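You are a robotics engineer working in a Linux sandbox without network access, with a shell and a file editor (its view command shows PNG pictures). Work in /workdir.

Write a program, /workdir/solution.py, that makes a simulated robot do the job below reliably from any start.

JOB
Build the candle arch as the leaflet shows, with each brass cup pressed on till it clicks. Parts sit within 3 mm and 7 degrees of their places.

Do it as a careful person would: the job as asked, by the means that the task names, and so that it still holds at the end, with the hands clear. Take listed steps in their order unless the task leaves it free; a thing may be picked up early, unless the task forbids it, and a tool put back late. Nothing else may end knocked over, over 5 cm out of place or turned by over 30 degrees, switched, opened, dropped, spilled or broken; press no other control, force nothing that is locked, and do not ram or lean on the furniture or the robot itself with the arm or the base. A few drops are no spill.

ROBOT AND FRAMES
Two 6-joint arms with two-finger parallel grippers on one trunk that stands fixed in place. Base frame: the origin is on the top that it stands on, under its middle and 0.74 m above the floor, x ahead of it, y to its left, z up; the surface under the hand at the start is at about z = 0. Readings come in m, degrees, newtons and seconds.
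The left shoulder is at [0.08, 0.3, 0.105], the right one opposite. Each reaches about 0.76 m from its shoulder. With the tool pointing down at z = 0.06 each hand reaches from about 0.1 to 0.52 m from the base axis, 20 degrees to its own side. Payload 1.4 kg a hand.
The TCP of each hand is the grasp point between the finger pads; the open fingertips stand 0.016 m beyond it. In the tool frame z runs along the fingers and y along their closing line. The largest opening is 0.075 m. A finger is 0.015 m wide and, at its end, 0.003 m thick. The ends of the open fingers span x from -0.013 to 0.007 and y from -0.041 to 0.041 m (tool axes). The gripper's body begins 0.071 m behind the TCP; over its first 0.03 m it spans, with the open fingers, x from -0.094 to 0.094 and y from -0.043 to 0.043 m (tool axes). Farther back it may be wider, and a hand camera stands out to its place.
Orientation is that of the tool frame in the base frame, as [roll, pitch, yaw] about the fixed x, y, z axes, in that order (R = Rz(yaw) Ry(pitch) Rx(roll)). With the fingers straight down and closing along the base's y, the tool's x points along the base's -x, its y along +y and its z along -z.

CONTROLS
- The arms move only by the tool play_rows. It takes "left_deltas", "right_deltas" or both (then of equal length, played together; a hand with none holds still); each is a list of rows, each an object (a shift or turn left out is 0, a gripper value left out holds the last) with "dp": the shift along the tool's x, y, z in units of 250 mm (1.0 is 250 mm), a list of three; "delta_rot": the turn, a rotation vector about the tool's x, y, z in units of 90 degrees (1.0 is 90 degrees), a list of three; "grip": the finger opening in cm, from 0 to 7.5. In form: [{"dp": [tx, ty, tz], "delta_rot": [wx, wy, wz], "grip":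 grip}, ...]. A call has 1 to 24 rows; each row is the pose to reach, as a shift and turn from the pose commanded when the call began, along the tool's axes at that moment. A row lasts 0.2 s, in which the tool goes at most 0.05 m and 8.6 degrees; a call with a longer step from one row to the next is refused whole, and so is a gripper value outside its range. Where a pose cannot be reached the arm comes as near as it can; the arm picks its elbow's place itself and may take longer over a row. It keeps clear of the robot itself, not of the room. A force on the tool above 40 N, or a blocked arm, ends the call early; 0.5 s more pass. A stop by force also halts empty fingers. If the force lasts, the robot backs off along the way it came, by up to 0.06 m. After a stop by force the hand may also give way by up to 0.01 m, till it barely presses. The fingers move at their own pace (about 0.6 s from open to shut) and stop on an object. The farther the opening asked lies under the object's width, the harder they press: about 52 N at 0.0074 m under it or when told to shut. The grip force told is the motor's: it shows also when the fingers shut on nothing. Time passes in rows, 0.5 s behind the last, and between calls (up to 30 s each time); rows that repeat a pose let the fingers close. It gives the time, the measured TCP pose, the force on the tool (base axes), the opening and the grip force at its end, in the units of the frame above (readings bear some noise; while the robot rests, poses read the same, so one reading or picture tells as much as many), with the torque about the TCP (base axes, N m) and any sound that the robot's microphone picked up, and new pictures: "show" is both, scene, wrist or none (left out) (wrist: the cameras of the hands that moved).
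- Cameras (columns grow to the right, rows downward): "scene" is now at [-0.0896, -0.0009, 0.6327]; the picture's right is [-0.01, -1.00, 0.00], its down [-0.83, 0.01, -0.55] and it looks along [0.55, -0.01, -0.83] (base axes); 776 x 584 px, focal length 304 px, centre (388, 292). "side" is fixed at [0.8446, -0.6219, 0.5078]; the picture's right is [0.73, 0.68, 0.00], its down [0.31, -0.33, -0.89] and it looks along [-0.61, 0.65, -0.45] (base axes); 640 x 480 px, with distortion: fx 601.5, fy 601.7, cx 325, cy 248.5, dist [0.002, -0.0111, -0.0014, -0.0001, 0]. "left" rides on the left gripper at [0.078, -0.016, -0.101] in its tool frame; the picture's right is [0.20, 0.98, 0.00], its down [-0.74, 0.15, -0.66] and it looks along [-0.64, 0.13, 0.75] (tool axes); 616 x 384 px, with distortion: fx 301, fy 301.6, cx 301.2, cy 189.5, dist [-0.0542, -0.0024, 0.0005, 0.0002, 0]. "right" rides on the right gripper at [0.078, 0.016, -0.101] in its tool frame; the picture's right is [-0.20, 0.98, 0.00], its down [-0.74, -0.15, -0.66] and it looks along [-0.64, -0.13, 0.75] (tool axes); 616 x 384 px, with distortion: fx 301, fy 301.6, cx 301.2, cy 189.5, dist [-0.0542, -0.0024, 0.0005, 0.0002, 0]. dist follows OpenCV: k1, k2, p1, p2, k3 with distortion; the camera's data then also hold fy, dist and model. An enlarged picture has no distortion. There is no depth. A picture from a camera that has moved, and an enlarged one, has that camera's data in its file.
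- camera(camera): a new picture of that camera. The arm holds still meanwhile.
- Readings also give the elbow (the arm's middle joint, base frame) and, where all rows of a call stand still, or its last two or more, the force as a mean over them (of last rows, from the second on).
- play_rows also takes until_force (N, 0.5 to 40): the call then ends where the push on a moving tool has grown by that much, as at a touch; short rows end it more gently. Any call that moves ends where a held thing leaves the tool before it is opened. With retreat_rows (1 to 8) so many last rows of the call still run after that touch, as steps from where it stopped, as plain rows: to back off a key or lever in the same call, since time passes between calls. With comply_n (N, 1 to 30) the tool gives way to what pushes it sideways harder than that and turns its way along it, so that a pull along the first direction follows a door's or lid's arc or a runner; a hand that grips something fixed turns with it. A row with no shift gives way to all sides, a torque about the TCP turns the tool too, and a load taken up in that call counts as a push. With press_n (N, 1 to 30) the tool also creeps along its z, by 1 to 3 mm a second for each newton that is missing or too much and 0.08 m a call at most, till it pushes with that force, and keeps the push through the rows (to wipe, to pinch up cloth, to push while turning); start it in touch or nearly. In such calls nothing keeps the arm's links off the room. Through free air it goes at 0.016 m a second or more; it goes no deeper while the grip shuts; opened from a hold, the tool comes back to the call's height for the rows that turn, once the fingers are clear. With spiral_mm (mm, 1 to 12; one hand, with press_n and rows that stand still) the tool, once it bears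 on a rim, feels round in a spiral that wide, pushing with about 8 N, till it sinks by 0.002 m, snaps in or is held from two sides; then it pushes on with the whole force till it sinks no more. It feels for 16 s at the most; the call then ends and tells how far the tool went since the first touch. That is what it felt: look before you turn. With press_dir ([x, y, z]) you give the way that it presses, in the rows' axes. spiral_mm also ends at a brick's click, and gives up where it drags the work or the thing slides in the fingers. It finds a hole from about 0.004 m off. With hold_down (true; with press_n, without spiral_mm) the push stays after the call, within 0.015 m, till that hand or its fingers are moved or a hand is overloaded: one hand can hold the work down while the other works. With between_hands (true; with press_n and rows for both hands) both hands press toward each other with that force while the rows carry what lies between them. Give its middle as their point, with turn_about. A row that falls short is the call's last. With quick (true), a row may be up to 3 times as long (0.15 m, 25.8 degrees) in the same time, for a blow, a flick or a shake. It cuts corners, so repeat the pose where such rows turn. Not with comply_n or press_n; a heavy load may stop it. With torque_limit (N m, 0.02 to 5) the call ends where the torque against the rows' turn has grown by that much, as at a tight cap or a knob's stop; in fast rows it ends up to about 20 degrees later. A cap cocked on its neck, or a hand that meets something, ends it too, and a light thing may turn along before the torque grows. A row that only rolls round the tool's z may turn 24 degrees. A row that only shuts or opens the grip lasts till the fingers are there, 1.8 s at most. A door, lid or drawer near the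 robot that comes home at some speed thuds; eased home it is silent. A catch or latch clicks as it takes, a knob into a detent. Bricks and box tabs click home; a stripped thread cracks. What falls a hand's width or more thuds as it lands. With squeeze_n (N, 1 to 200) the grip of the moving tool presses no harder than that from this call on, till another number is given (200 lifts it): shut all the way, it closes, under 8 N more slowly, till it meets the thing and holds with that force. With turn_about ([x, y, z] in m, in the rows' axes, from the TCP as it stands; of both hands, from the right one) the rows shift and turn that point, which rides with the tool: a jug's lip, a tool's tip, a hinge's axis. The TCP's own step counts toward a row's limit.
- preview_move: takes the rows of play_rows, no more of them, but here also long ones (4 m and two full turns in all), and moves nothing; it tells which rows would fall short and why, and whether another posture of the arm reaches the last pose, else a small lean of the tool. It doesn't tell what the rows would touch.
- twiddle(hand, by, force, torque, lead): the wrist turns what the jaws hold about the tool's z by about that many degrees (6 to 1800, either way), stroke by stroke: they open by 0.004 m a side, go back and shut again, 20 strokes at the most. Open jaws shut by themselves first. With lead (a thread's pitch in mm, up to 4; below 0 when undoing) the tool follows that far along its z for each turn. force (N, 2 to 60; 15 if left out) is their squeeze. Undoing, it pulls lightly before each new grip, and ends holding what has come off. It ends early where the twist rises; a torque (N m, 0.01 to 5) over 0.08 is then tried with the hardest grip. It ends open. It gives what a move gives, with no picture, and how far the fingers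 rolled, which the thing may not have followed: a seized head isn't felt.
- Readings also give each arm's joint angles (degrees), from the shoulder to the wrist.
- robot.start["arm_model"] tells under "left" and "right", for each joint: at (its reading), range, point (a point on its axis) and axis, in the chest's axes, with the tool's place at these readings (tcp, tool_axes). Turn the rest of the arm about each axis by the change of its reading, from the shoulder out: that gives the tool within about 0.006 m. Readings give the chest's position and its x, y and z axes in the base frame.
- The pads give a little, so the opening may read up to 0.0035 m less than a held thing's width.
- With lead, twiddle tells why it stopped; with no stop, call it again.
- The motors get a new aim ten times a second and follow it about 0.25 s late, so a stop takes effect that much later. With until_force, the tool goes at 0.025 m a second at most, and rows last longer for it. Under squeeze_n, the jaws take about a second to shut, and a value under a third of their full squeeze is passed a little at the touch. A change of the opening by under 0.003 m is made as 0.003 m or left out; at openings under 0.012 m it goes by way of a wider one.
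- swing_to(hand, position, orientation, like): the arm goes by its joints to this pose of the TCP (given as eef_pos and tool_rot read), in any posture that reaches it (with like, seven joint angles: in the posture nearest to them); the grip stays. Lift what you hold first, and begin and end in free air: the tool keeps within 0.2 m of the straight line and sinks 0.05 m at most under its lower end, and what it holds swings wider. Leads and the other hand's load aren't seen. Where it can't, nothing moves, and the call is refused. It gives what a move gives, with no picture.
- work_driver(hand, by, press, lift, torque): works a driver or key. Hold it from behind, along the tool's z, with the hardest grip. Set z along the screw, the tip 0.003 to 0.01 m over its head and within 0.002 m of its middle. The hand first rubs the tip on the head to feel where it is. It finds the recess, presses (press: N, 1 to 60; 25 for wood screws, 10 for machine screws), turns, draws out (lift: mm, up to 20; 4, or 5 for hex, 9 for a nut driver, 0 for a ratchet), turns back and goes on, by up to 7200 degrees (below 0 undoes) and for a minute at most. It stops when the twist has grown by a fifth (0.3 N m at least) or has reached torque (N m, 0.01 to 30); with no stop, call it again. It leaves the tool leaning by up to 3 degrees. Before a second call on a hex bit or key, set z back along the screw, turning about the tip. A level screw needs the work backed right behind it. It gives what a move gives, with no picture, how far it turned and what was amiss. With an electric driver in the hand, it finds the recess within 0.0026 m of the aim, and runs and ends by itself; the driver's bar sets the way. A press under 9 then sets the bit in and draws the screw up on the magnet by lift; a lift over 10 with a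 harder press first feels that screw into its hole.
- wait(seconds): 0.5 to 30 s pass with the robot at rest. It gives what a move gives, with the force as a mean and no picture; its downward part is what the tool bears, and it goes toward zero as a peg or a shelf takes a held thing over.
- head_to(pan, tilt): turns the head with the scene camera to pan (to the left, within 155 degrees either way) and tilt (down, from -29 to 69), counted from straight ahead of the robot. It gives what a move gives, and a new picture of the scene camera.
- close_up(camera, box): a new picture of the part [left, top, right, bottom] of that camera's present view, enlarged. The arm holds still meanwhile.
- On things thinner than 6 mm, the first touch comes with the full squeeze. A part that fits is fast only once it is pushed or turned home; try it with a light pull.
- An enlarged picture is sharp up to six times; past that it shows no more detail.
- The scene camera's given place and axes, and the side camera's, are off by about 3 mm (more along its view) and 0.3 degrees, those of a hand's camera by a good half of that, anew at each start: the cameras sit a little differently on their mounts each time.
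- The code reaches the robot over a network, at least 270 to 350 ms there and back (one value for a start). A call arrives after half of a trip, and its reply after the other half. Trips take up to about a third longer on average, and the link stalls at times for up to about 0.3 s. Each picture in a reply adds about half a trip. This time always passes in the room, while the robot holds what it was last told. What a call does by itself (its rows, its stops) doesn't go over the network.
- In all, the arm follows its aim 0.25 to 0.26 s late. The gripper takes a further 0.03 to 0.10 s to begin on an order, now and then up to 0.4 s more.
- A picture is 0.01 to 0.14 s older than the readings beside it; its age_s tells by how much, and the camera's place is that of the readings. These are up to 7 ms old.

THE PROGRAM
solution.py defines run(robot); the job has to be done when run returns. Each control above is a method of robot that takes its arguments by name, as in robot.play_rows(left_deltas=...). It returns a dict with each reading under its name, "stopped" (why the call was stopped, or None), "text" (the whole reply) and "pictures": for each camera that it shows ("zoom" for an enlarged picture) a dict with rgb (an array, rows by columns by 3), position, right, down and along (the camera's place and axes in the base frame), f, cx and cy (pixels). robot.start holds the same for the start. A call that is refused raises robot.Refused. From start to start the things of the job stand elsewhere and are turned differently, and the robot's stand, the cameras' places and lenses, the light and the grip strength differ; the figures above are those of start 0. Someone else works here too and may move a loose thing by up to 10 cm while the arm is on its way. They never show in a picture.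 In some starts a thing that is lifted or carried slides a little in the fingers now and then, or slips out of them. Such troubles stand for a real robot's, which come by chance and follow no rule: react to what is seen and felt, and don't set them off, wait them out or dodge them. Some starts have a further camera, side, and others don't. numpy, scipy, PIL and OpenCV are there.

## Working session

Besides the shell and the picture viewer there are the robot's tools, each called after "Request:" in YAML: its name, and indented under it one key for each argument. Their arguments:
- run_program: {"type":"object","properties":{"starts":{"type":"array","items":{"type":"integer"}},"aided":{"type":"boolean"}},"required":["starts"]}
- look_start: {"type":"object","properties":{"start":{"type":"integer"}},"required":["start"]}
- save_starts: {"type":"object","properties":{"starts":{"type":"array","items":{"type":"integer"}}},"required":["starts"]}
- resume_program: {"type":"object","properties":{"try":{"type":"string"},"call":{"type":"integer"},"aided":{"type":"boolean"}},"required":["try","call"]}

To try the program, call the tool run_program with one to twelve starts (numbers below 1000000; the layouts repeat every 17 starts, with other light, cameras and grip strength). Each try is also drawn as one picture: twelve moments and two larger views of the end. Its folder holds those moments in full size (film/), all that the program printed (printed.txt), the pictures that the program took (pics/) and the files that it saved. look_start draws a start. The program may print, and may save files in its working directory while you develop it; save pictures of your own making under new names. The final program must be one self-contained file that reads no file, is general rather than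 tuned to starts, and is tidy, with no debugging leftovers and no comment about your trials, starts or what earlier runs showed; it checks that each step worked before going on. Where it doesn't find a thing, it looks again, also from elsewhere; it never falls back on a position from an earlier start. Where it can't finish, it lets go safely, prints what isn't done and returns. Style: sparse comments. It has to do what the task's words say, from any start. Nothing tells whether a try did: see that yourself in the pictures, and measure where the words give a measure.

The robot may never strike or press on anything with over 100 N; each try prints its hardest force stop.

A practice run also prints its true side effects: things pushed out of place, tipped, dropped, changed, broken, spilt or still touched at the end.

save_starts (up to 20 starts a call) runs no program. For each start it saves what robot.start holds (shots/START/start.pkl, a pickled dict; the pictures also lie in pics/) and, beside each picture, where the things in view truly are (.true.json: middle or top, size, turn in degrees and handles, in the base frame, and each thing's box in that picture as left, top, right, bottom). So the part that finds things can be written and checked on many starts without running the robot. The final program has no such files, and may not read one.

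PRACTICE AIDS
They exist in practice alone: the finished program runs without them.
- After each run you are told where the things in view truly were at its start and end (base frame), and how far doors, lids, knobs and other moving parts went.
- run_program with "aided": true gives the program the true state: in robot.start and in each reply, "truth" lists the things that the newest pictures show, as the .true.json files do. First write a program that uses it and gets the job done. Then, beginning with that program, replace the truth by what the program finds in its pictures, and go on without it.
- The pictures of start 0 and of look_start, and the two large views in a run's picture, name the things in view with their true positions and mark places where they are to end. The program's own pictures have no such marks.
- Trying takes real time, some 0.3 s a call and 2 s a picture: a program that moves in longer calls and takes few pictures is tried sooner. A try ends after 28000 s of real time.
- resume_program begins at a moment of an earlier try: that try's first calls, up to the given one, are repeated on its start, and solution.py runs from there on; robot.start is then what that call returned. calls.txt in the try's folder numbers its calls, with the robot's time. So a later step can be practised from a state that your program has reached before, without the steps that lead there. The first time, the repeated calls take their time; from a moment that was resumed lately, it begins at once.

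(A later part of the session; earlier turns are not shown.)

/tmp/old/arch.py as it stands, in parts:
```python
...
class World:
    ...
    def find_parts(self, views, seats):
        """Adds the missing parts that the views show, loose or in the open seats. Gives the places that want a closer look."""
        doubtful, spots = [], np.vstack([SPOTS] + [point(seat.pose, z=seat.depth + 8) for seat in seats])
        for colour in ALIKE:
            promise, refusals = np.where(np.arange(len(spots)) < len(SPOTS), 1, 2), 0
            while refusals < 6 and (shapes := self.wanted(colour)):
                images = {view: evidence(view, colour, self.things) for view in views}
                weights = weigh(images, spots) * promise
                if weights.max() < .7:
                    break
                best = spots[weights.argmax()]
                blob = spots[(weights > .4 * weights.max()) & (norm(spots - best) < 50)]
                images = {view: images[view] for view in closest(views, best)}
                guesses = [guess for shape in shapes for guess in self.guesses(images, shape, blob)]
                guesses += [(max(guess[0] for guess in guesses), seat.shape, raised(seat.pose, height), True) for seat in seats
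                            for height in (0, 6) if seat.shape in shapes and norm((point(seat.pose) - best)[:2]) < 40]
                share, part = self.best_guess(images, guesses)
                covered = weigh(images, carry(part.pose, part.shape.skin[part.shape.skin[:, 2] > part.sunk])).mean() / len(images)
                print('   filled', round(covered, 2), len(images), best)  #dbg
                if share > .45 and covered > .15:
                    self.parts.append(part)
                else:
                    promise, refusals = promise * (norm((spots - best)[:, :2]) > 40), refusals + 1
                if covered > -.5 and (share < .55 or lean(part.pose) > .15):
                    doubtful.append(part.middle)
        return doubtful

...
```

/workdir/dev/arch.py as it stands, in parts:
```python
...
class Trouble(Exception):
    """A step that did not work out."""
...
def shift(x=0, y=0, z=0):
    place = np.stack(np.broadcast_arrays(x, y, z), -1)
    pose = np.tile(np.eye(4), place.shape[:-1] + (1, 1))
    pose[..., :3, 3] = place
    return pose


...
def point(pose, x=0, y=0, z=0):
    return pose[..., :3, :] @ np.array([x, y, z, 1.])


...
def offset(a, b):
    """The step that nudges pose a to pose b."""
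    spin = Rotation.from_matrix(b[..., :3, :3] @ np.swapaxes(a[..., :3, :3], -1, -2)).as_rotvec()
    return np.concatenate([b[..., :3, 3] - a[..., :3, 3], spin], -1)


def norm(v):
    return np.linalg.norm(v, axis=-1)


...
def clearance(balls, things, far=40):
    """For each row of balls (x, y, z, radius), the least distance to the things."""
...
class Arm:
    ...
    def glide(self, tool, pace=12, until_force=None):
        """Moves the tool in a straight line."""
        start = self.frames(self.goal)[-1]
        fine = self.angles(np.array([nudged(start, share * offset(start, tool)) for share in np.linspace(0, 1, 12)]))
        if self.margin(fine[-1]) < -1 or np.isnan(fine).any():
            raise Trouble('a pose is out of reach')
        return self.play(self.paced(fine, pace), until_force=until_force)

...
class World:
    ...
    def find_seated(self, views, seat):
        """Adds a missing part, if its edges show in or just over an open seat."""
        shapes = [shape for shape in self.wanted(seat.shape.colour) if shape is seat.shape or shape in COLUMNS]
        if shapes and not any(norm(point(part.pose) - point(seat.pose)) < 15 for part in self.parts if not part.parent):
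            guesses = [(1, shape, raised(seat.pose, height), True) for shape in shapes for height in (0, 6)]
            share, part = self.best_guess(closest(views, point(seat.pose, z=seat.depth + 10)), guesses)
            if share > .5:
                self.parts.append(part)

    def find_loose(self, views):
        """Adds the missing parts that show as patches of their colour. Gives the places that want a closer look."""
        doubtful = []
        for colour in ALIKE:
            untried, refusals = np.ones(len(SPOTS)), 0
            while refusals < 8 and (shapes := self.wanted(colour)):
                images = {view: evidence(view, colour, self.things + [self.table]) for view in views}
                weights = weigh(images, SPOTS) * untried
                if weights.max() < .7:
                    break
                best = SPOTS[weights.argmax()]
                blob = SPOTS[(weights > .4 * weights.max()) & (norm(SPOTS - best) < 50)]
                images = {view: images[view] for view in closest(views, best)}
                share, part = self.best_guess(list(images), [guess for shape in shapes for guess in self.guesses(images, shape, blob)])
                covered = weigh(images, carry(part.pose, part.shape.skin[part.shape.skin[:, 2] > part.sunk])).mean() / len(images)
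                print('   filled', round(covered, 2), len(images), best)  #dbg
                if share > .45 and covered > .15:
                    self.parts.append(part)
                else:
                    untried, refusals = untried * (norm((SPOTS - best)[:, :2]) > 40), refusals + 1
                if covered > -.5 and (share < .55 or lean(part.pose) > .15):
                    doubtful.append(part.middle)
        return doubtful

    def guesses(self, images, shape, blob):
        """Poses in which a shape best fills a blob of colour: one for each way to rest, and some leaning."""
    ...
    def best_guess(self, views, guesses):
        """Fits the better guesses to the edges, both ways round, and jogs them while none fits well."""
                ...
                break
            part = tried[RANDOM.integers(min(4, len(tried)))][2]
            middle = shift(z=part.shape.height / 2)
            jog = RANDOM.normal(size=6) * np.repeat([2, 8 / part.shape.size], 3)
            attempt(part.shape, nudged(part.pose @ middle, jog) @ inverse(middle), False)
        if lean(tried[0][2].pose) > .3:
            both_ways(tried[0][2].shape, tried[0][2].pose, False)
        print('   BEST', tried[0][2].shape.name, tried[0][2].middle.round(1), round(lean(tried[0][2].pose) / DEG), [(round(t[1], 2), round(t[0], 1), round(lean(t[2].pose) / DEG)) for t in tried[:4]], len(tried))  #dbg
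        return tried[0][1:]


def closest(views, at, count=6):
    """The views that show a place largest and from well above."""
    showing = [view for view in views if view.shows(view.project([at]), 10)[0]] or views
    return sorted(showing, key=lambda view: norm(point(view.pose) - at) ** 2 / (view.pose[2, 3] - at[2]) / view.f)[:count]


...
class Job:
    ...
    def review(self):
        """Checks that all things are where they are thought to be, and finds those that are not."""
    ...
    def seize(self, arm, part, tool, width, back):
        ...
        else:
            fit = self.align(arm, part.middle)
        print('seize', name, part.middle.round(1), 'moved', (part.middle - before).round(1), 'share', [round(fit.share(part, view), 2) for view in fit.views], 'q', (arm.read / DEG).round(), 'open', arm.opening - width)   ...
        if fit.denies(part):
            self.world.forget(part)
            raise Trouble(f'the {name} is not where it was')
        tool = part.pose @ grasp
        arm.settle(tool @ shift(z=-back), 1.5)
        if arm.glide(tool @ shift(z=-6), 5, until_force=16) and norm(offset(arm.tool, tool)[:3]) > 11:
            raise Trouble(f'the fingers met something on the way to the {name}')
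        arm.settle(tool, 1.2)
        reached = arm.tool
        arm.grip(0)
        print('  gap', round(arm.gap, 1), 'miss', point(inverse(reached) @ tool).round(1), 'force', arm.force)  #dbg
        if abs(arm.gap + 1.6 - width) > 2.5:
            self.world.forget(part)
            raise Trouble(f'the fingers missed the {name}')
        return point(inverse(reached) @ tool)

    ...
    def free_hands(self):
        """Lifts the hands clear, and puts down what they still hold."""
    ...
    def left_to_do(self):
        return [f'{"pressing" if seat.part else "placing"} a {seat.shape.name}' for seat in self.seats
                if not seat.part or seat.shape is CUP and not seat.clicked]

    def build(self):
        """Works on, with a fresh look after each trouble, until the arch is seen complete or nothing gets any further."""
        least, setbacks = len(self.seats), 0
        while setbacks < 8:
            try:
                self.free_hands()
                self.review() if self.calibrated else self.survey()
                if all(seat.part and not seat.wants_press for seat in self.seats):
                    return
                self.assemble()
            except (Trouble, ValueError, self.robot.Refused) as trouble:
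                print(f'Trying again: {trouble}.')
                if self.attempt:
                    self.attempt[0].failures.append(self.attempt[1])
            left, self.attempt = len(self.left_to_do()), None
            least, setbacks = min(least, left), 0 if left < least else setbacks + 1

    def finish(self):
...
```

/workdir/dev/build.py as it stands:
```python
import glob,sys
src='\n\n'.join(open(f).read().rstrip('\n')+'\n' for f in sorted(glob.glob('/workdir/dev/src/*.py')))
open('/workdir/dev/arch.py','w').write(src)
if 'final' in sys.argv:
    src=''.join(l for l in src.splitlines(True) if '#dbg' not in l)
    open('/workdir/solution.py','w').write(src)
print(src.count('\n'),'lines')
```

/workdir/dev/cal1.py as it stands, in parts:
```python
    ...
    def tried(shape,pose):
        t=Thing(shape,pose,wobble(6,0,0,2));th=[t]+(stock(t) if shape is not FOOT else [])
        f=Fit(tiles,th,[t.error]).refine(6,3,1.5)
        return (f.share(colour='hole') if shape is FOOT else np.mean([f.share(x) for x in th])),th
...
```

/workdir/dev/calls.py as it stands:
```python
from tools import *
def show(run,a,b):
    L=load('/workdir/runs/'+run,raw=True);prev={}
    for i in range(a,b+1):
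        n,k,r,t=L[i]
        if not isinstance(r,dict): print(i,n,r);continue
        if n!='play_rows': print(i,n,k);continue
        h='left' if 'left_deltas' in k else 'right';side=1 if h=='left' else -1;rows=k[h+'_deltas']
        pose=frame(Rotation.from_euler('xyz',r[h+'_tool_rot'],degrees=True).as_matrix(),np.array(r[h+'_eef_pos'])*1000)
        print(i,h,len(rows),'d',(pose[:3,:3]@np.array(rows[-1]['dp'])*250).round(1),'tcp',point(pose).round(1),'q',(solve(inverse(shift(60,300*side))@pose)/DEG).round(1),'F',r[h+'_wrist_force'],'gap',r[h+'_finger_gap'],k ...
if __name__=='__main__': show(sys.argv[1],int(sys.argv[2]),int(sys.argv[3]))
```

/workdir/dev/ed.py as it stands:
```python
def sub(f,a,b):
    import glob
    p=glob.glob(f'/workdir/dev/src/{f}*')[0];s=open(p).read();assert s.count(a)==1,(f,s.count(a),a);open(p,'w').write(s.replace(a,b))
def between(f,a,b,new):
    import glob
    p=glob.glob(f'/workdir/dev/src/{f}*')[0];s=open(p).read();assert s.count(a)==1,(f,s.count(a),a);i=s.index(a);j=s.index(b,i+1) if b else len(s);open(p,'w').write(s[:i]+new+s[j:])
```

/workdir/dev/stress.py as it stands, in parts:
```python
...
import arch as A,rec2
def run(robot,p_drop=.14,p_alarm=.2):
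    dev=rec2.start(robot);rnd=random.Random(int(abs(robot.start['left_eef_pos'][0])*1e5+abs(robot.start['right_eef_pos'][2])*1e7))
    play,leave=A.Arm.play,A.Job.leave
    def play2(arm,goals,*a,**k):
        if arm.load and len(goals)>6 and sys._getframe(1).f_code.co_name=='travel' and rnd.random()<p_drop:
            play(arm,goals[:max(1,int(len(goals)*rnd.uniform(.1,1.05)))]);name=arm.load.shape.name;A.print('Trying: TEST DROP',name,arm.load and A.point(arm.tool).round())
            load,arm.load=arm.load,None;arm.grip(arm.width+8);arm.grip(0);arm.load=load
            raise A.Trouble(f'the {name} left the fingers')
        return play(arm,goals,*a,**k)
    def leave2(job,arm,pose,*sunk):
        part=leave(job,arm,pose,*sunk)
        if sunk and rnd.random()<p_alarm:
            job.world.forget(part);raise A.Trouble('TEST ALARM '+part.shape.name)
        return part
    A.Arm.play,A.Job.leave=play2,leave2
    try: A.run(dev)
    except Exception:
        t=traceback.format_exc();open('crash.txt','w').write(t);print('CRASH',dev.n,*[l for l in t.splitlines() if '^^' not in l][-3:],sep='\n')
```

```bash
cd /workdir/dev; export OMP_NUM_THREADS=1 OPENBLAS_NUM_THREADS=1; python3 - <<'E'
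from ed import *
sub('60',"            share, part = self.best_guess(closest(views, point(seat.pose, z=seat.depth + 10)), guesses)","            _, share, part = self.best_guess(closest(views, point(seat.pose, z=seat.depth + 10)), guesses)")
sub('60',"""                share, part = self.best_guess(list(images), [guess for shape in shapes for guess in self.guesses(images, shape, blob)])
""","""                guesses = [guess for shape in shapes for guess in self.guesses(images, shape, blob)]
                support, share, part = self.best_guess(list(images), guesses)
""")
sub('60',"""                if share > .45 and covered > .15:
""","""                # Brass in the shade shows little colour, so many edges of its own will do as well.
                outlined = support > 55 and share > .5 and clearance(np.r_[part.middle, 0][None], self.parts) > 9
                if share > .45 and covered > (-.2 if outlined else .15):
""")
sub('60',"        return tried[0][1:]\n","        return tried[0]\n")
sub('80',"""        if arm.glide(tool @ shift(z=-6), 5, until_force=16) and norm(offset(arm.tool, tool)[:3]) > 11:
            raise Trouble(f'the fingers met something on the way to the {name}')
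""","""        # The joints' friction can feel like a touch, but not twice in a row.
        if all(arm.glide(tool @ shift(z=-6), 5, until_force=16) and norm(offset(arm.tool, tool)[:3]) > 11 for _ in range(2)):
            raise Trouble(f'the fingers met something on the way to the {name}')
""")
between('80',"        least, setbacks = len(self.seats), 0\n","            try:\n                self.free_hands()\n                self.review()","""        left, setbacks = len(self.seats), 0
        for _ in range(40):
""")
sub('80',"""            left, self.attempt = len(self.left_to_do()), None
            least, setbacks = min(least, left), 0 if left < least else setbacks + 1
""","""            before, left, self.attempt = left, len(self.left_to_do()), None
            setbacks = 0 if left < before else setbacks + 1
            if setbacks == 12:
                return
""")
E
python3 build.py; grep -n "def build" -A22 arch.py; cat t_find.py | head -40
```

```text
1764 lines
1726:    def build(self):
1727-        """Works on, with a fresh look after each trouble, until the arch is seen complete or nothing gets any further."""
1728-        left, setbacks = len(self.seats), 0
1729-        for _ in range(40):
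1730-            try:
1731-                self.free_hands()
1732-                self.review() if self.calibrated else self.survey()
1733-                if all(seat.part and not seat.wants_press for seat in self.seats):
1734-                    return
1735-                self.assemble()
1736-            except (Trouble, ValueError, self.robot.Refused) as trouble:
1737-                print(f'Trying again: {trouble}.')
1738-                if self.attempt:
1739-                    self.attempt[0].failures.append(self.attempt[1])
1740-            before, left, self.attempt = left, len(self.left_to_do()), None
1741-            setbacks = 0 if left < before else setbacks + 1
1742-            if setbacks == 12:
1743-                return
1744-
1745-    def finish(self):
1746-        """Leaves both hands empty and out of the way."""
1747-        with suppress(Trouble):
1748-            self.free_hands()
# first survey pass on the logged pictures of any run, compared with the truth
from tools import *
import builtins,rec,pickle
class Done(Exception): pass
class Fake:
    def camera(s,camera): return {'pictures':{camera:s.p}}
def head(run,count=75):
    L=[];f=open(f'/workdir/runs/{run}/log.pkl','rb')
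    try:
        while len(L)<count: L.append(pickle.load(f))
    except Exception: pass
    return L
def check(run,verbose=False):
    L=head(run);R=Fake();R.start=rec.unpack(L[0][2]);job=Job(R);S=[];H={'left':[],'right':[]};used=[]
    A.print=(lambda *a:builtins.print(*a) if str(a[0]).strip().startswith(('BEST','filled','fit')) else 0) if verbose else (lambda *a:None)
    for n,k,r,t in L[1:]:
        if not isinstance(r,dict): continue
        if len(H['right'])>=7 and len(H['left'])>=7: break
        r=rec.unpack(r);used.append((n,k,r,t))
        if 'left_eef_pos' in r:
            for a in job.arms: a.reading=r
        for c,p in r['pictures'].items():
            if (c=='scene' or k.get('camera')=='scene') and t in('','scene','tile') and not H['left']: S.append(job.head_view(p))
            elif n=='camera' and c in H and ('view' in t or not t) and len(H[c])<7: R.p=p;H[c].append(job.arms[c=='right'].look())
    def scan():
        job.scene=S[0];job.world.find_fixtures(S[0],S[1:]);return S[1:]
    def hand_views(arm,*a):
        v,H[arm.hand]=H[arm.hand],[];return v
    def search(views,sure):
        t=time.process_time();job.views=views+[job.scene];job.doubt=job.find(job.views);job.t=time.process_time()-t;raise Done
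    job.scan,job.hand_views,job.search=scan,hand_views,search
    try: job.survey()
    except Done: pass
    T=[t for t in truths(used) if NAMES.get(t['name']) in KIT];out=[]
    tall=[p for p in job.world.parts if p.shape is TALL][0];C=[np.array(t['centre'])*1000 for t in T if 'tall' in t['name']];off=tall.middle-C[0] if C else 0
    for t in T:
        if t['name'] in('arch candle','wooden star','wooden heart'): continue
        c=np.array(t['centre'])*1000+off;P=[p for p in job.world.parts if p.shape is NAMES[t['name']]]
        p=min(P,key=lambda p:norm(p.middle-c)) if P else None
        if not p or norm(p.middle-c)>4 or abs(lean(p.pose)/DEG-t['tilt'])>6: out.append((t['name'],c.round().tolist(),t['tilt'],p and (p.middle.round().tolist(),round(lean(p.pose)/DEG))))
```

```bash
cd /workdir/dev; export OMP_NUM_THREADS=1 OPENBLAS_NUM_THREADS=1; sed -i 's/p_drop=.14,p_alarm=.2/p_drop=.12,p_alarm=.03/' stress.py; tail -5 t_find.py; timeout 500 python3 t_find.py 041_start278 041_start277 041_start283 2>&1 | tail
```

```text
    print(run,'L',int(run.split('start')[1])%17,'cpu',round(job.t),'missing',[s.name for s in job.world.missing()],'doubt',len(job.doubt),'tilts',[round(lean(p.pose)/DEG) for p in job.loose() if lean(p.pose)>.15],len(T),'BAD' if out else 'ok',out,flush=True)
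    return job
if __name__=='__main__':
    for run in sys.argv[1:]:
        if run!='v': check(run,'v' in sys.argv)
041_start278 L 6 cpu 20 missing [] doubt 1 tilts [91] 15 ok []
041_start277 L 5 cpu 21 missing [] doubt 0 tilts [] 15 ok []
041_start283 L 11 cpu 20 missing [] doubt 1 tilts [180] 15 BAD [('brass candle cup', [86.0, -74.0, 14.0], 0, ([85.0, -74.0, 13.0], 180))]
```

Request:
run_program:
  starts: [290,291,298,299,302,305]
  aided: true

```text
start 290: the program ran to its end; ended at 1321 s after 715 calls; force stops 0; side effects: none; picture: runs/042_start290/film.png
truly, at the start (base frame, m): candle arch foot middle [0.324, -0.069, 0.014], turned -93.0 degrees; short column middle [0.356, 0.226, 0.035], turned 132.0 degrees; medium column middle [0.419, 0.128, 0.039], turned -140.0 degrees; tall column middle [0.335, 0.283, 0.06], turned -90.0 degrees; medium column middle [0.421, 0.371, 0.047], turned 133.0 degrees; short column middle [0.363, 0.326, 0.035], turned -6.0 degrees; wooden heart middle [0.267, 0.363, 0.034], turned -90.0 degrees; wooden star middle [0.267, 0.283, 0.039], turned -90.0 degrees; wooden heart middle [0.267, 0.203, 0.034], turned -90.0 degrees; arch candle middle [0.41, -0.289, 0.052], turned -90.0 degrees; arch candle middle [0.41, -0.337, 0.052], turned -90.0 degrees; arch candle middle [0.41, -0.385, 0.052], turned -90.0 degrees; arch candle middle [0.41, -0.433, 0.052], turned -90.0 degrees; arch candle middle [0.41, -0.481, 0.052], turned -90.0 degrees; brass candle cup middle [0.255, -0.267, 0.022], turned -113.0 degrees; brass candle cup middle [0.195, -0.34, 0.014], turned -128.0 degrees
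truly, at the end (base frame, m): candle arch foot middle [0.324, -0.069, 0.014], turned -93.0 degrees; short column middle [0.335, -0.19, 0.039], turned 118.0 degrees; medium column middle [0.338, -0.13, 0.051], turned -166.0 degrees; tall column middle [0.341, -0.07, 0.064], turned 109.0 degrees; medium column middle [0.344, -0.01, 0.051], turned 113.0 degrees; short column middle [0.346, 0.05, 0.039], turned -43.0 degrees; wooden heart middle [0.3, 0.022, 0.04], turned 87.0 degrees; wooden star middle [0.297, -0.068, 0.045], turned -93.0 degrees; wooden heart middle [0.293, -0.158, 0.04], turned -93.0 degrees; arch candle middle [0.346, 0.051, 0.113], turned -43.0 degrees; arch candle middle [0.335, -0.19, 0.113], turned -78.0 degrees; arch candle middle [0.344, -0.01, 0.138], turned -53.0 degrees; arch candle middle [0.341, -0.07, 0.163], turned -81.0 degrees; arch candle middle [0.338, -0.13, 0.138], turned -112.0 degrees; brass candle cup middle [0.346, 0.05, 0.072], turned -109.0 degrees; brass candle cup middle [0.338, -0.13, 0.097], turned -107.0 degrees
c242 Trying: TEST DROP tall column [329. 285. 231.]
c244 Trying again: the tall column left the fingers.
c414 Trying again: the cup is not where it was.
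c518 Trying again: TEST ALARM candle.
c590 Trying: TEST DROP candle [ 302. -199.  273.]
c592 Trying again: the candle left the fingers.
c613 Trying: TEST DROP candle [ 310. -391.  237.]
c615 Trying again: the candle left the fingers.
c665 Trying: TEST DROP candle [ 195. -140.  138.]
c667 Trying again: the candle left the fingers.
c715 The candle arch is built.

start 291: the program ran to its end; ended at 1941 s after 709 calls; force stops 0; side effects: arch column2 on the floor; arch column4 on the floor; picture: runs/042_start291/film.png
truly, at the start (base frame, m): candle arch foot middle [0.287, -0.16, 0.014], turned -38.0 degrees; short column middle [0.485, 0.252, 0.011], turned -91.0 degrees; medium column middle [0.384, 0.075, 0.047], turned 159.0 degrees; tall column middle [0.34, 0.145, 0.06], turned -90.0 degrees; medium column middle [0.418, 0.138, 0.047], turned 20.0 degrees; short column middle [0.34, 0.06, 0.035], turned -90.0 degrees; wooden heart middle [0.272, 0.225, 0.034], turned -90.0 degrees; wooden star middle [0.272, 0.145, 0.039], turned -90.0 degrees; wooden heart middle [0.272, 0.065, 0.034], turned -90.0 degrees; arch candle middle [0.41, -0.389, 0.052], turned -90.0 degrees; arch candle middle [0.41, -0.437, 0.052], turned -90.0 degrees; arch candle middle [0.41, -0.485, 0.052], turned -90.0 degrees; arch candle middle [0.41, -0.533, 0.052], turned -90.0 degrees; arch candle middle [0.41, -0.581, 0.052], turned -90.0 degrees; brass candle cup middle [0.268, -0.403, 0.022], turned -90.0 degrees; brass candle cup middle [0.11, -0.454, 0.014], turned 88.0 degrees
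truly, at the end (base frame, m): candle arch foot middle [0.288, -0.159, 0.014], turned -33.0 degrees; short column middle [0.197, -0.079, 0.039], turned -9.0 degrees; medium column middle [0.347, -0.178, 0.051], turned 69.0 degrees; tall column middle [0.605, 0.451, -0.729], turned 158.0 degrees; medium column middle [0.247, -0.112, 0.051], turned -1.0 degrees; short column middle [-0.69, 0.206, -0.729], turned -40.0 degrees; wooden heart middle [0.348, -0.232, 0.04], turned 147.0 degrees; wooden star middle [0.273, -0.182, 0.045], turned -34.0 degrees; wooden heart middle [0.198, -0.133, 0.04], turned 147.0 degrees; arch candle middle [0.41, -0.389, 0.052], turned -90.0 degrees; arch candle middle [0.41, -0.437, 0.052], turned -90.0 degrees; arch candle middle [0.41, -0.485, 0.052], turned -90.0 degrees; arch candle middle [0.41, -0.533, 0.052], turned -90.0 degrees; arch candle middle [0.41, -0.581, 0.052], turned -90.0 degrees; brass candle cup middle [0.268, -0.403, 0.022], turned -90.0 degrees; brass candle cup middle [0.11, -0.454, 0.014], turned 88.0 degrees
c268 Trying: TEST DROP tall column [ 299. -138.  121.]
c270 Trying again: the tall column left the fingers.
c288 Trying again: the tall column did not stay where it was put.
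c349 Trying again: a short column cannot be found.
c385 Trying again: a short column cannot be found.
c422 Trying again: a short column cannot be found.
c458 Trying again: a short column cannot be found.
c493 Trying again: a short column cannot be found.
c528 Trying again: a short column cannot be found.
c563 Trying again: a short column cannot be found.
c598 Trying again: a short column cannot be found.
c633 Trying again: a short column cannot be found.
c668 Trying again: a short column cannot be found.
c705 Trying again: a short column cannot be found.
c709 Not done: placing a short column, placing a tall column, placing a cup, placing a cup, placing a cup, placing a cup, placing a cup, placing a candle, placing a candle, placing a candle, placing a candle, placing a candle

start 298: the program ran to its end; ended at 345 s after 130 calls; force stops 0; side effects: none; picture: runs/042_start298/film.png
truly, at the start (base frame, m): candle arch foot middle [0.288, 0.092, 0.014], turned -95.0 degrees; short column middle [0.347, 0.509, 0.035], turned -5.0 degrees; medium column middle [0.261, 0.482, 0.047], turned -47.0 degrees; tall column middle [0.29, 0.395, 0.06], turned -90.0 degrees; medium column middle [0.406, 0.478, 0.039], turned 100.0 degrees; short column middle [0.323, 0.282, 0.035], turned -171.0 degrees; wooden heart middle [0.222, 0.475, 0.034], turned -90.0 degrees; wooden star middle [0.222, 0.395, 0.039], turned -90.0 degrees; wooden heart middle [0.222, 0.315, 0.034], turned -90.0 degrees; arch candle middle [0.36, -0.139, 0.052], turned -90.0 degrees; arch candle middle [0.36, -0.187, 0.052], turned -90.0 degrees; arch candle middle [0.36, -0.235, 0.052], turned -90.0 degrees; arch candle middle [0.36, -0.283, 0.052], turned -90.0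 degrees; arch candle middle [0.36, -0.331, 0.052], turned -90.0 degrees; brass candle cup middle [0.233, -0.103, 0.017], turned -19.0 degrees; brass candle cup middle [0.171, -0.216, 0.016], turned -96.0 degrees
truly, at the end (base frame, m): candle arch foot middle [0.288, 0.092, 0.014], turned -95.0 degrees; short column middle [0.347, 0.508, 0.035], turned -5.0 degrees; medium column middle [0.261, 0.481, 0.047], turned -47.0 degrees; tall column middle [0.29, 0.394, 0.06], turned -90.0 degrees; medium column middle [0.406, 0.478, 0.039], turned 100.0 degrees; short column middle [0.323, 0.281, 0.035], turned -171.0 degrees; wooden heart middle [0.222, 0.474, 0.034], turned -90.0 degrees; wooden star middle [0.256, 0.331, 0.014], turned 171.0 degrees; wooden heart middle [0.218, 0.314, 0.034], turned -90.0 degrees; arch candle middle [0.36, -0.139, 0.052], turned -90.0 degrees; arch candle middle [0.36, -0.187, 0.052], turned -90.0 degrees; arch candle middle [0.36, -0.235, 0.052], turned -90.0 degrees; arch candle middle [0.36, -0.283, 0.052], turned -90.0 degrees; arch candle middle [0.36, -0.331, 0.052], turned -90.0 degrees; brass candle cup middle [0.233, -0.103, 0.017], turned -19.0 degrees; brass candle cup middle [0.171, -0.216, 0.016], turned -96.0 degrees
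c53 Trying: TEST DROP star [169. 352. 168.]
c55 Trying again: the star left the fingers.
c69 Trying again: the fingers met something on the way to the star.
c82 Trying again: there is no way to bring a star to its place.
c89 Trying again: there is no way to bring a star to its place.
c94 Trying again: there is no way to bring a star to its place.
c99 Trying again: there is no way to bring a star to its place.
c104 Trying again: there is no way to bring a star to its place.
c109 Trying again: there is no way to bring a star to its place.
c114 Trying again: there is no way to bring a star to its place.
c119 Trying again: there is no way to bring a star to its place.
c124 Trying again: there is no way to bring a star to its place.
c129 Trying again: there is no way to bring a star to its place.
c130 Not done: placing a star, placing a heart, placing a heart, placing a short column, placing a short column, placing a medium column, placing a medium column, placing a tall column, placing a cup, placing a cup, placing a cup, placing a cup, placing a cup, placing a candle, placing a candle, placing a candle, placing a candle, placing a candle

start 299: the program ran to its end; ended at 1741 s after 862 calls; force stops 0; side effects: none; picture: runs/042_start299/film.png
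truly, at the start (base frame, m): candle arch foot middle [0.291, -0.01, 0.014], turned -125.0 degrees; short column middle [0.273, 0.422, 0.027], turned 79.0 degrees; medium column middle [0.405, 0.129, 0.011], turned 65.0 degrees; tall column middle [0.34, 0.295, 0.06], turned -90.0 degrees; medium column middle [0.369, 0.404, 0.047], turned 62.0 degrees; short column middle [0.418, 0.207, 0.035], turned -32.0 degrees; wooden heart middle [0.272, 0.375, 0.034], turned -90.0 degrees; wooden star middle [0.272, 0.295, 0.039], turned -90.0 degrees; wooden heart middle [0.272, 0.215, 0.034], turned -90.0 degrees; arch candle middle [0.41, -0.239, 0.052], turned -90.0 degrees; arch candle middle [0.41, -0.287, 0.052], turned -90.0 degrees; arch candle middle [0.41, -0.335, 0.052], turned -90.0 degrees; arch candle middle [0.41, -0.383, 0.052], turned -90.0 degrees; arch candle middle [0.41, -0.431, 0.052], turned -90.0 degrees; brass candle cup middle [0.227, -0.213, 0.017], turned 138.0 degrees; brass candle cup middle [0.217, -0.335, 0.014], turned 38.0 degrees
truly, at the end (base frame, m): candle arch foot middle [0.291, -0.01, 0.014], turned -125.0 degrees; short column middle [0.374, 0.078, 0.039], turned 27.0 degrees; medium column middle [0.34, 0.03, 0.051], turned 51.0 degrees; tall column middle [0.305, -0.019, 0.064], turned -121.0 degrees; medium column middle [0.271, -0.068, 0.051], turned 40.0 degrees; short column middle [0.236, -0.118, 0.039], turned -49.0 degrees; wooden heart middle [0.217, -0.068, 0.04], turned 55.0 degrees; wooden star middle [0.269, 0.006, 0.045], turned -125.0 degrees; wooden heart middle [0.321, 0.079, 0.04], turned -124.0 degrees; arch candle middle [0.374, 0.078, 0.113], turned -65.0 degrees; arch candle middle [0.305, -0.019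, 0.163], turned -53.0 degrees; arch candle middle [0.271, -0.068, 0.138], turned -45.0 degrees; arch candle middle [0.34, 0.03, 0.138], turned -36.0 degrees; arch candle middle [0.236, -0.118, 0.113], turned 15.0 degrees; brass candle cup middle [0.271, -0.068, 0.097], turned 95.0 degrees; brass candle cup middle [0.236, -0.118, 0.072], turned -34.0 degrees
c77 Trying: TEST DROP heart [212. 335. 171.]
c79 Trying again: the heart left the fingers.
c126 Trying again: the fingers missed the heart.
c195 Trying again: the fingers met something on the way to the heart.
c218 Trying again: the fingers met something on the way to the heart.
c231 Trying again: the fingers met something on the way to the heart.
c378 Trying again: the medium column sits badly in the fingers.
c381 Trying again: the medium column left the fingers.
c453 Trying again: a medium column cannot be found.
c719 Trying: TEST DROP candle [ 359. -409.  150.]
c721 Trying again: the candle left the fingers.
c862 The candle arch is built.

start 302: the program ran to its end; ended at 1519 s after 776 calls; force stops 0; side effects: none; picture: runs/042_start302/film.png
truly, at the start (base frame, m): candle arch foot middle [0.348, -0.025, 0.014], turned -103.0 degrees; short column middle [0.39, 0.302, 0.035], turned -128.0 degrees; medium column middle [0.49, 0.444, 0.011], turned -14.0 degrees; tall column middle [0.332, 0.3, 0.06], turned -92.0 degrees; medium column middle [0.32, 0.46, 0.011], turned 177.0 degrees; short column middle [0.296, 0.164, 0.027], turned 6.0 degrees; wooden heart middle [0.267, 0.382, 0.034], turned -92.0 degrees; wooden star middle [0.264, 0.302, 0.039], turned -92.0 degrees; wooden heart middle [0.26, 0.223, 0.034], turned -92.0 degrees; arch candle middle [0.405,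 -0.231, 0.052], turned -87.0 degrees; arch candle middle [0.408, -0.279, 0.052], turned -87.0 degrees; arch candle middle [0.41, -0.327, 0.052], turned -87.0 degrees; arch candle middle [0.412, -0.375, 0.052], turned -87.0 degrees; arch candle middle [0.415, -0.423, 0.052], turned -87.0 degrees; brass candle cup middle [0.236, -0.23, 0.022], turned 68.0 degrees; brass candle cup middle [0.156, -0.318, 0.014], turned -33.0 degrees
truly, at the end (base frame, m): candle arch foot middle [0.349, -0.028, 0.014], turned -103.0 degrees; short column middle [0.34, -0.149, 0.039], turned -163.0 degrees; medium column middle [0.353, -0.09, 0.051], turned 173.0 degrees; tall column middle [0.366, -0.032, 0.064], turned 149.0 degrees; medium column middle [0.379, 0.027, 0.051], turned 0.0 degrees; short column middle [0.392, 0.085, 0.039], turned -14.0 degrees; wooden heart middle [0.342, 0.065, 0.04], turned -102.0 degrees; wooden star middle [0.323, -0.022, 0.045], turned 77.0 degrees; wooden heart middle [0.303, -0.111, 0.04], turned -103.0 degrees; arch candle middle [0.379, 0.026, 0.138], turned -63.0 degrees; arch candle middle [0.34, -0.149, 0.113], turned -63.0 degrees; arch candle middle [0.353, -0.091, 0.138], turned 54.0 degrees; arch candle middle [0.366, -0.032, 0.163], turned 81.0 degrees; arch candle middle [0.393, 0.085, 0.113], turned -34.0 degrees; brass candle cup middle [0.392, 0.085, 0.072], turned 97.0 degrees; brass candle cup middle [0.366, -0.032, 0.122], turned -7.0 degrees
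c293 Trying again: the tall column left the fingers.
c492 Trying: TEST DROP cup [ 281. -201.  204.]
c494 Trying again: the cup left the fingers.
c573 Trying: TEST DROP candle [ 383. -332.  126.]
c575 Trying again: the candle left the fingers.
c601 Trying: TEST DROP candle [ 301. -195.  228.]
c603 Trying again: the candle left the fingers.
c686 Trying again: the right arm finds no free way.
c725 Trying: TEST DROP candle [298.  20. 276.]
c727 Trying again: the candle left the fingers.
c776 The candle arch is built.

start 305: the program ran to its end; ended at 1288 s after 684 calls; force stops 0; side effects: none; picture: runs/042_start305/film.png
truly, at the start (base frame, m): candle arch foot middle [0.337, 0.11, 0.014], turned -90.0 degrees; short column middle [0.274, 0.304, 0.011], turned 132.0 degrees; medium column middle [0.392, 0.518, 0.047], turned -76.0 degrees; tall column middle [0.34, 0.445, 0.06], turned -90.0 degrees; medium column middle [0.391, 0.316, 0.039], turned 40.0 degrees; short column middle [0.379, 0.455, 0.035], turned 102.0 degrees; wooden heart middle [0.272, 0.525, 0.034], turned -90.0 degrees; wooden star middle [0.272, 0.445, 0.039], turned -90.0 degrees; wooden heart middle [0.272, 0.365, 0.034], turned -90.0 degrees; arch candle middle [0.41, -0.089, 0.052], turned -90.0 degrees; arch candle middle [0.41, -0.137, 0.052], turned -90.0 degrees; arch candle middle [0.41, -0.185, 0.052], turned -90.0 degrees; arch candle middle [0.41, -0.233, 0.052], turned -90.0 degrees; arch candle middle [0.41, -0.281, 0.052], turned -90.0 degrees; brass candle cup middle [0.222, -0.074, 0.017], turned -57.0 degrees; brass candle cup middle [0.164, -0.247, 0.014], turned 91.0 degrees
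truly, at the end (base frame, m): candle arch foot middle [0.337, 0.111, 0.014], turned -90.0 degrees; short column middle [0.355, -0.008, 0.039], turned 71.0 degrees; medium column middle [0.354, 0.171, 0.051], turned -111.0 degrees; tall column middle [0.355, 0.112, 0.064], turned -120.0 degrees; medium column middle [0.355, 0.051, 0.051], turned 48.0 degrees; short column middle [0.354, 0.231, 0.039], turned 65.0 degrees; wooden heart middle [0.31, 0.201, 0.04], turned 90.0 degrees; wooden star middle [0.31, 0.111, 0.045], turned 90.0 degrees; wooden heart middle [0.311, 0.021, 0.04], turned -89.0 degrees; arch candle middle [0.354, 0.231, 0.113], turned -50.0 degrees; arch candle middle [0.354, 0.171, 0.138], turned -50.0 degrees; arch candle middle [0.355, 0.051, 0.138], turned -60.0 degrees; arch candle middle [0.355, -0.008, 0.113], turned 1.0 degrees; arch candle middle [0.355, 0.112, 0.163], turned 11.0 degrees; brass candle cup middle [0.354, 0.231, 0.072], turned 32.0 degrees; brass candle cup middle [0.355, 0.051, 0.097], turned 137.0 degrees
c83 Trying: TEST DROP heart [239. 323. 163.]
c85 Trying again: the heart left the fingers.
c128 Trying again: TEST ALARM heart.
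c453 Trying: TEST DROP cup [ 239. -121.  179.]
c455 Trying again: the cup left the fingers.
c684 The candle arch is built.
```

```bash
cd /workdir; grep -v "    fit \|filled\|review \|fixture \|near \|\[fit" runs/042_start291/dbg.txt | awk -F' ' '{n=substr($1,2)+0; if(n>=255&&n<=290)print}' | cut -c1-220; cd dev; python3 calls.py 042_start291 266 289 | cut -c1-260; echo; python3 calls.py 036_start237 244 257 | cut -c1-260
```

```text
c256   left [0.74, 0.84] 0.77 [ 0.6 -0.3  0.1 -0.2 -0.1  0. ] foot [ 0.2 -0.3]
c256   lengths [35, 101, 37]
c256 plan tall column left 58 cost 4.2 direct
c262 seize tall column [340.1 145.8  59.7] moved [ 1.1  0.3 -0.3] share [0.86, 0.86] q [ -6. -13.  32.  49. -40.  55.] open 12.0
c266   gap 20.5 miss [-0.4  1.1 -0.3] force [0.8 0.6 1. ]
c268 Trying: TEST DROP tall column [ 299. -138.  121.]
c270   !! thud, thud None
c270 Trying again: the tall column left the fingers.
c278 plan tall column left 0 cost 0.9 relay
c283 put down [ 15.5 -13.4  20.5  -3.6  -4.1  -1.4] [350. 340.   0.] 0 [-0.2 -0.2 -0.6]
c286   !! thud, thud, thud None
c288   left [0.06, 0.04] 0.14 [-0.1 -0.  -0.5  0.3  2.3  0. ] foot [0. 0.]
c288 Trying again: the tall column did not stay where it was put.
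266 left 2 d [-0.  0. -0.] tcp [337.9 151.7  72.9] q [-14.7  -7.1  39.2  29.8 -36.3  45.4] F [0.8, 0.6, 1.0] gap 0.0205    []
267 left 4 d [-0.5  0.1 41.4] tcp [339.1 152.6 111.3] q [-14.5  -9.3  32.1  38.8 -36.2  45.4] F [-0.4, 0.6, -0.7] gap 0.021    []
268 left 16 d [-205.8 -207.8   14.7] tcp [ 302.3 -135.2  122.1] q [-52.3  31.5 -18.8  48.3 -36.8  45. ] F [-1.5, 2.9, -1.2] gap 0.0208    []
269 left 2 d [-0.  0. -0.] tcp [ 302.8 -136.7  123.1] q [-52.3  32.  -19.7  48.8 -36.8  45. ] F [-2.5, 1.4, -0.3] gap 0.0297    []
270 left 2 d [-0.  0. -0.] tcp [ 302.7 -136.5  123.3] q [-52.2  32.  -19.7  48.8 -37.1  45. ] F [-0.9, -0.2, 0.0] gap 0.0203   thud, thud []
271 wait {'seconds': 1.5}
272 left 4 d [ 0.3  1.5 39.6] tcp [ 301.4 -135.7  163.3] q [-52.3  32.7 -29.9  58.2 -37.2  45.1] F [-1.3, 1.3, -0.7] gap 0.0203    []
273 left 24 d [-209.2 -592.6  272.3] tcp [238.1 540.2 231.7] q [56.1 -4.3 -4.9 73.1 -6.8  7.9] F [0.9, 1.0, 1.1] gap 0.0203    []
274 left 5 d [-120.7  -58.3    5.6] tcp [106.7 559.7 230.1] q [ 79.9 -11.    0.9  74.7  -0.   -0.1] F [0.1, 1.4, 1.6] gap 0.0203    []
275 head_to {'pan': 0, 'tilt': 57}
276 close_up {'camera': 'scene', 'box': [99, 217, 332, 392]}
277 close_up {'camera': 'scene', 'box': [272, 218, 504, 393]}
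278 close_up {'camera': 'scene', 'box': [444, 218, 677, 393]}
279 left 18 d [-287.9 -120.1 -113.7] tcp [346.3 342.4 168.2] q [ 24.  -12.1  20.6  59.1 -39.4  55.5] F [-0.4, -0.3, 1.2] gap 0.0203    []
280 camera {'camera': 'left'}
281 close_up {'camera': 'scene', 'box': [161, 196, 305, 304]}
282 left 14 d [  2.1  -4.2 -70.2] tcp [351.2 336.7 104.6] q [ 24.5 -11.8  36.4  41.4 -43.   55.1] F [1.1, -0.4, 5.3] gap 0.0203 14   []
283 left 11 d [  1.1  -0.8 -15.9] tcp [356.3 331.9 104.4] q [ 24.5 -11.5  37.4  38.9 -45.6  54.7] F [-0.2, -0.2, -0.6] gap 0.0203 4 stopped in row 7 (left hand): the force on the tool changed   []
284 left 2 d [-0.  0.  0.] tcp [354.9 332.5 103.4] q [ 24.4 -11.7  37.5  39.1 -45.1  54.7] F [-1.0, -1.2, -0.6] gap 0.0262    []
285 left 2 d [-0.  0.  0.] tcp [355.1 333.5 104. ] q [ 24.4 -11.4  37.   39.8 -44.8  54.9] F [0.9, 0.6, -0.8] gap 0.0343    []
286 left 6 d [-37.6  31.3  44. ] tcp [316.4 366.  144.1] q [ 35.8 -13.8  28.5  61.4 -48.1  69.8] F [-0.8, 0.2, -1.0] gap 0.0343   thud, thud, thud []
287 camera {'camera': 'left'}
288 close_up {'camera': 'scene', 'box': [173, 215, 317, 323]}
289 wait {'seconds': 1.5}

244 left 2 d [ -0.6  -1.5 -20.8] tcp [352.5 111.5 105.4] q [-32.   13.9   2.4  62.1   6.7 -33.7] F [-0.2, 0.2, 0.3] gap 0.0206    []
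245 camera {'camera': 'left'}
246 close_up {'camera': 'scene', 'box': [271, 214, 415, 323]}
247 left 1 d [-0.1  0.6 -4.2] tcp [351.2 112.  102.2] q [-32.1  13.8   3.3  61.6   6.8 -34. ] F [-0.2, -0.2, 0.4] gap 0.0206    []
248 left 1 d [ 0.9 -0.1 -2.8] tcp [351.7 111.9  97.3] q [-32.1  13.9   4.2  60.5   7.  -34.1] F [0.4, -0.7, -0.6] gap 0.0206    []
249 left 1 d [-0.6  0.2  3.5] tcp [352.4 111.1 100.6] q [-32.   13.9   3.5  61.    6.7 -34.2] F [-0.2, -0.9, -2.2] gap 0.0206    []
250 left 1 d [-0.4  1.2 -0.8] tcp [352.5 111.5 100.3] q [-32.   13.9   3.6  60.9   6.8 -33.9] F [-0.3, 0.1, -0.2] gap 0.0206    []
251 left 7 d [  1.   -0.9 -10.8] tcp [352.2 111.7  90.3] q [-32.1  13.9   5.9  58.5   7.  -34. ] F [0.3, -0.5, 0.2] gap 0.0206 5   []
252 left 6 d [ -0.1  -0.2 -13. ] tcp [351.8 111.9  81.5] q [-32.1  14.1   7.7  56.6   6.9 -34. ] F [-0.9, 1.0, -0.7] gap 0.0206 7 stopped in row 6 (left hand): the force on the tool changed   []
253 left 2 d [0. 0. 0.] tcp [353.4 111.7  81.8] q [-32.   14.3   7.3  56.6   7.  -34. ] F [-1.1, -0.1, 0.0] gap 0.0257    []
254 left 2 d [0. 0. 0.] tcp [353.3 111.6  81.9] q [-32.   14.3   7.3  56.7   7.  -34. ] F [-0.5, -0.1, 0.4] gap 0.0337   thud, thud []
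255 left 6 d [-16.6   1.3  65.4] tcp [337.2 111.7 144.6] q [-33.4  11.2  -3.1  70.5   7.  -35. ] F [0.2, 0.3, -0.6] gap 0.0337    []
256 camera {'camera': 'left'}
257 close_up {'camera': 'scene', 'box': [270, 210, 414, 319]}
```

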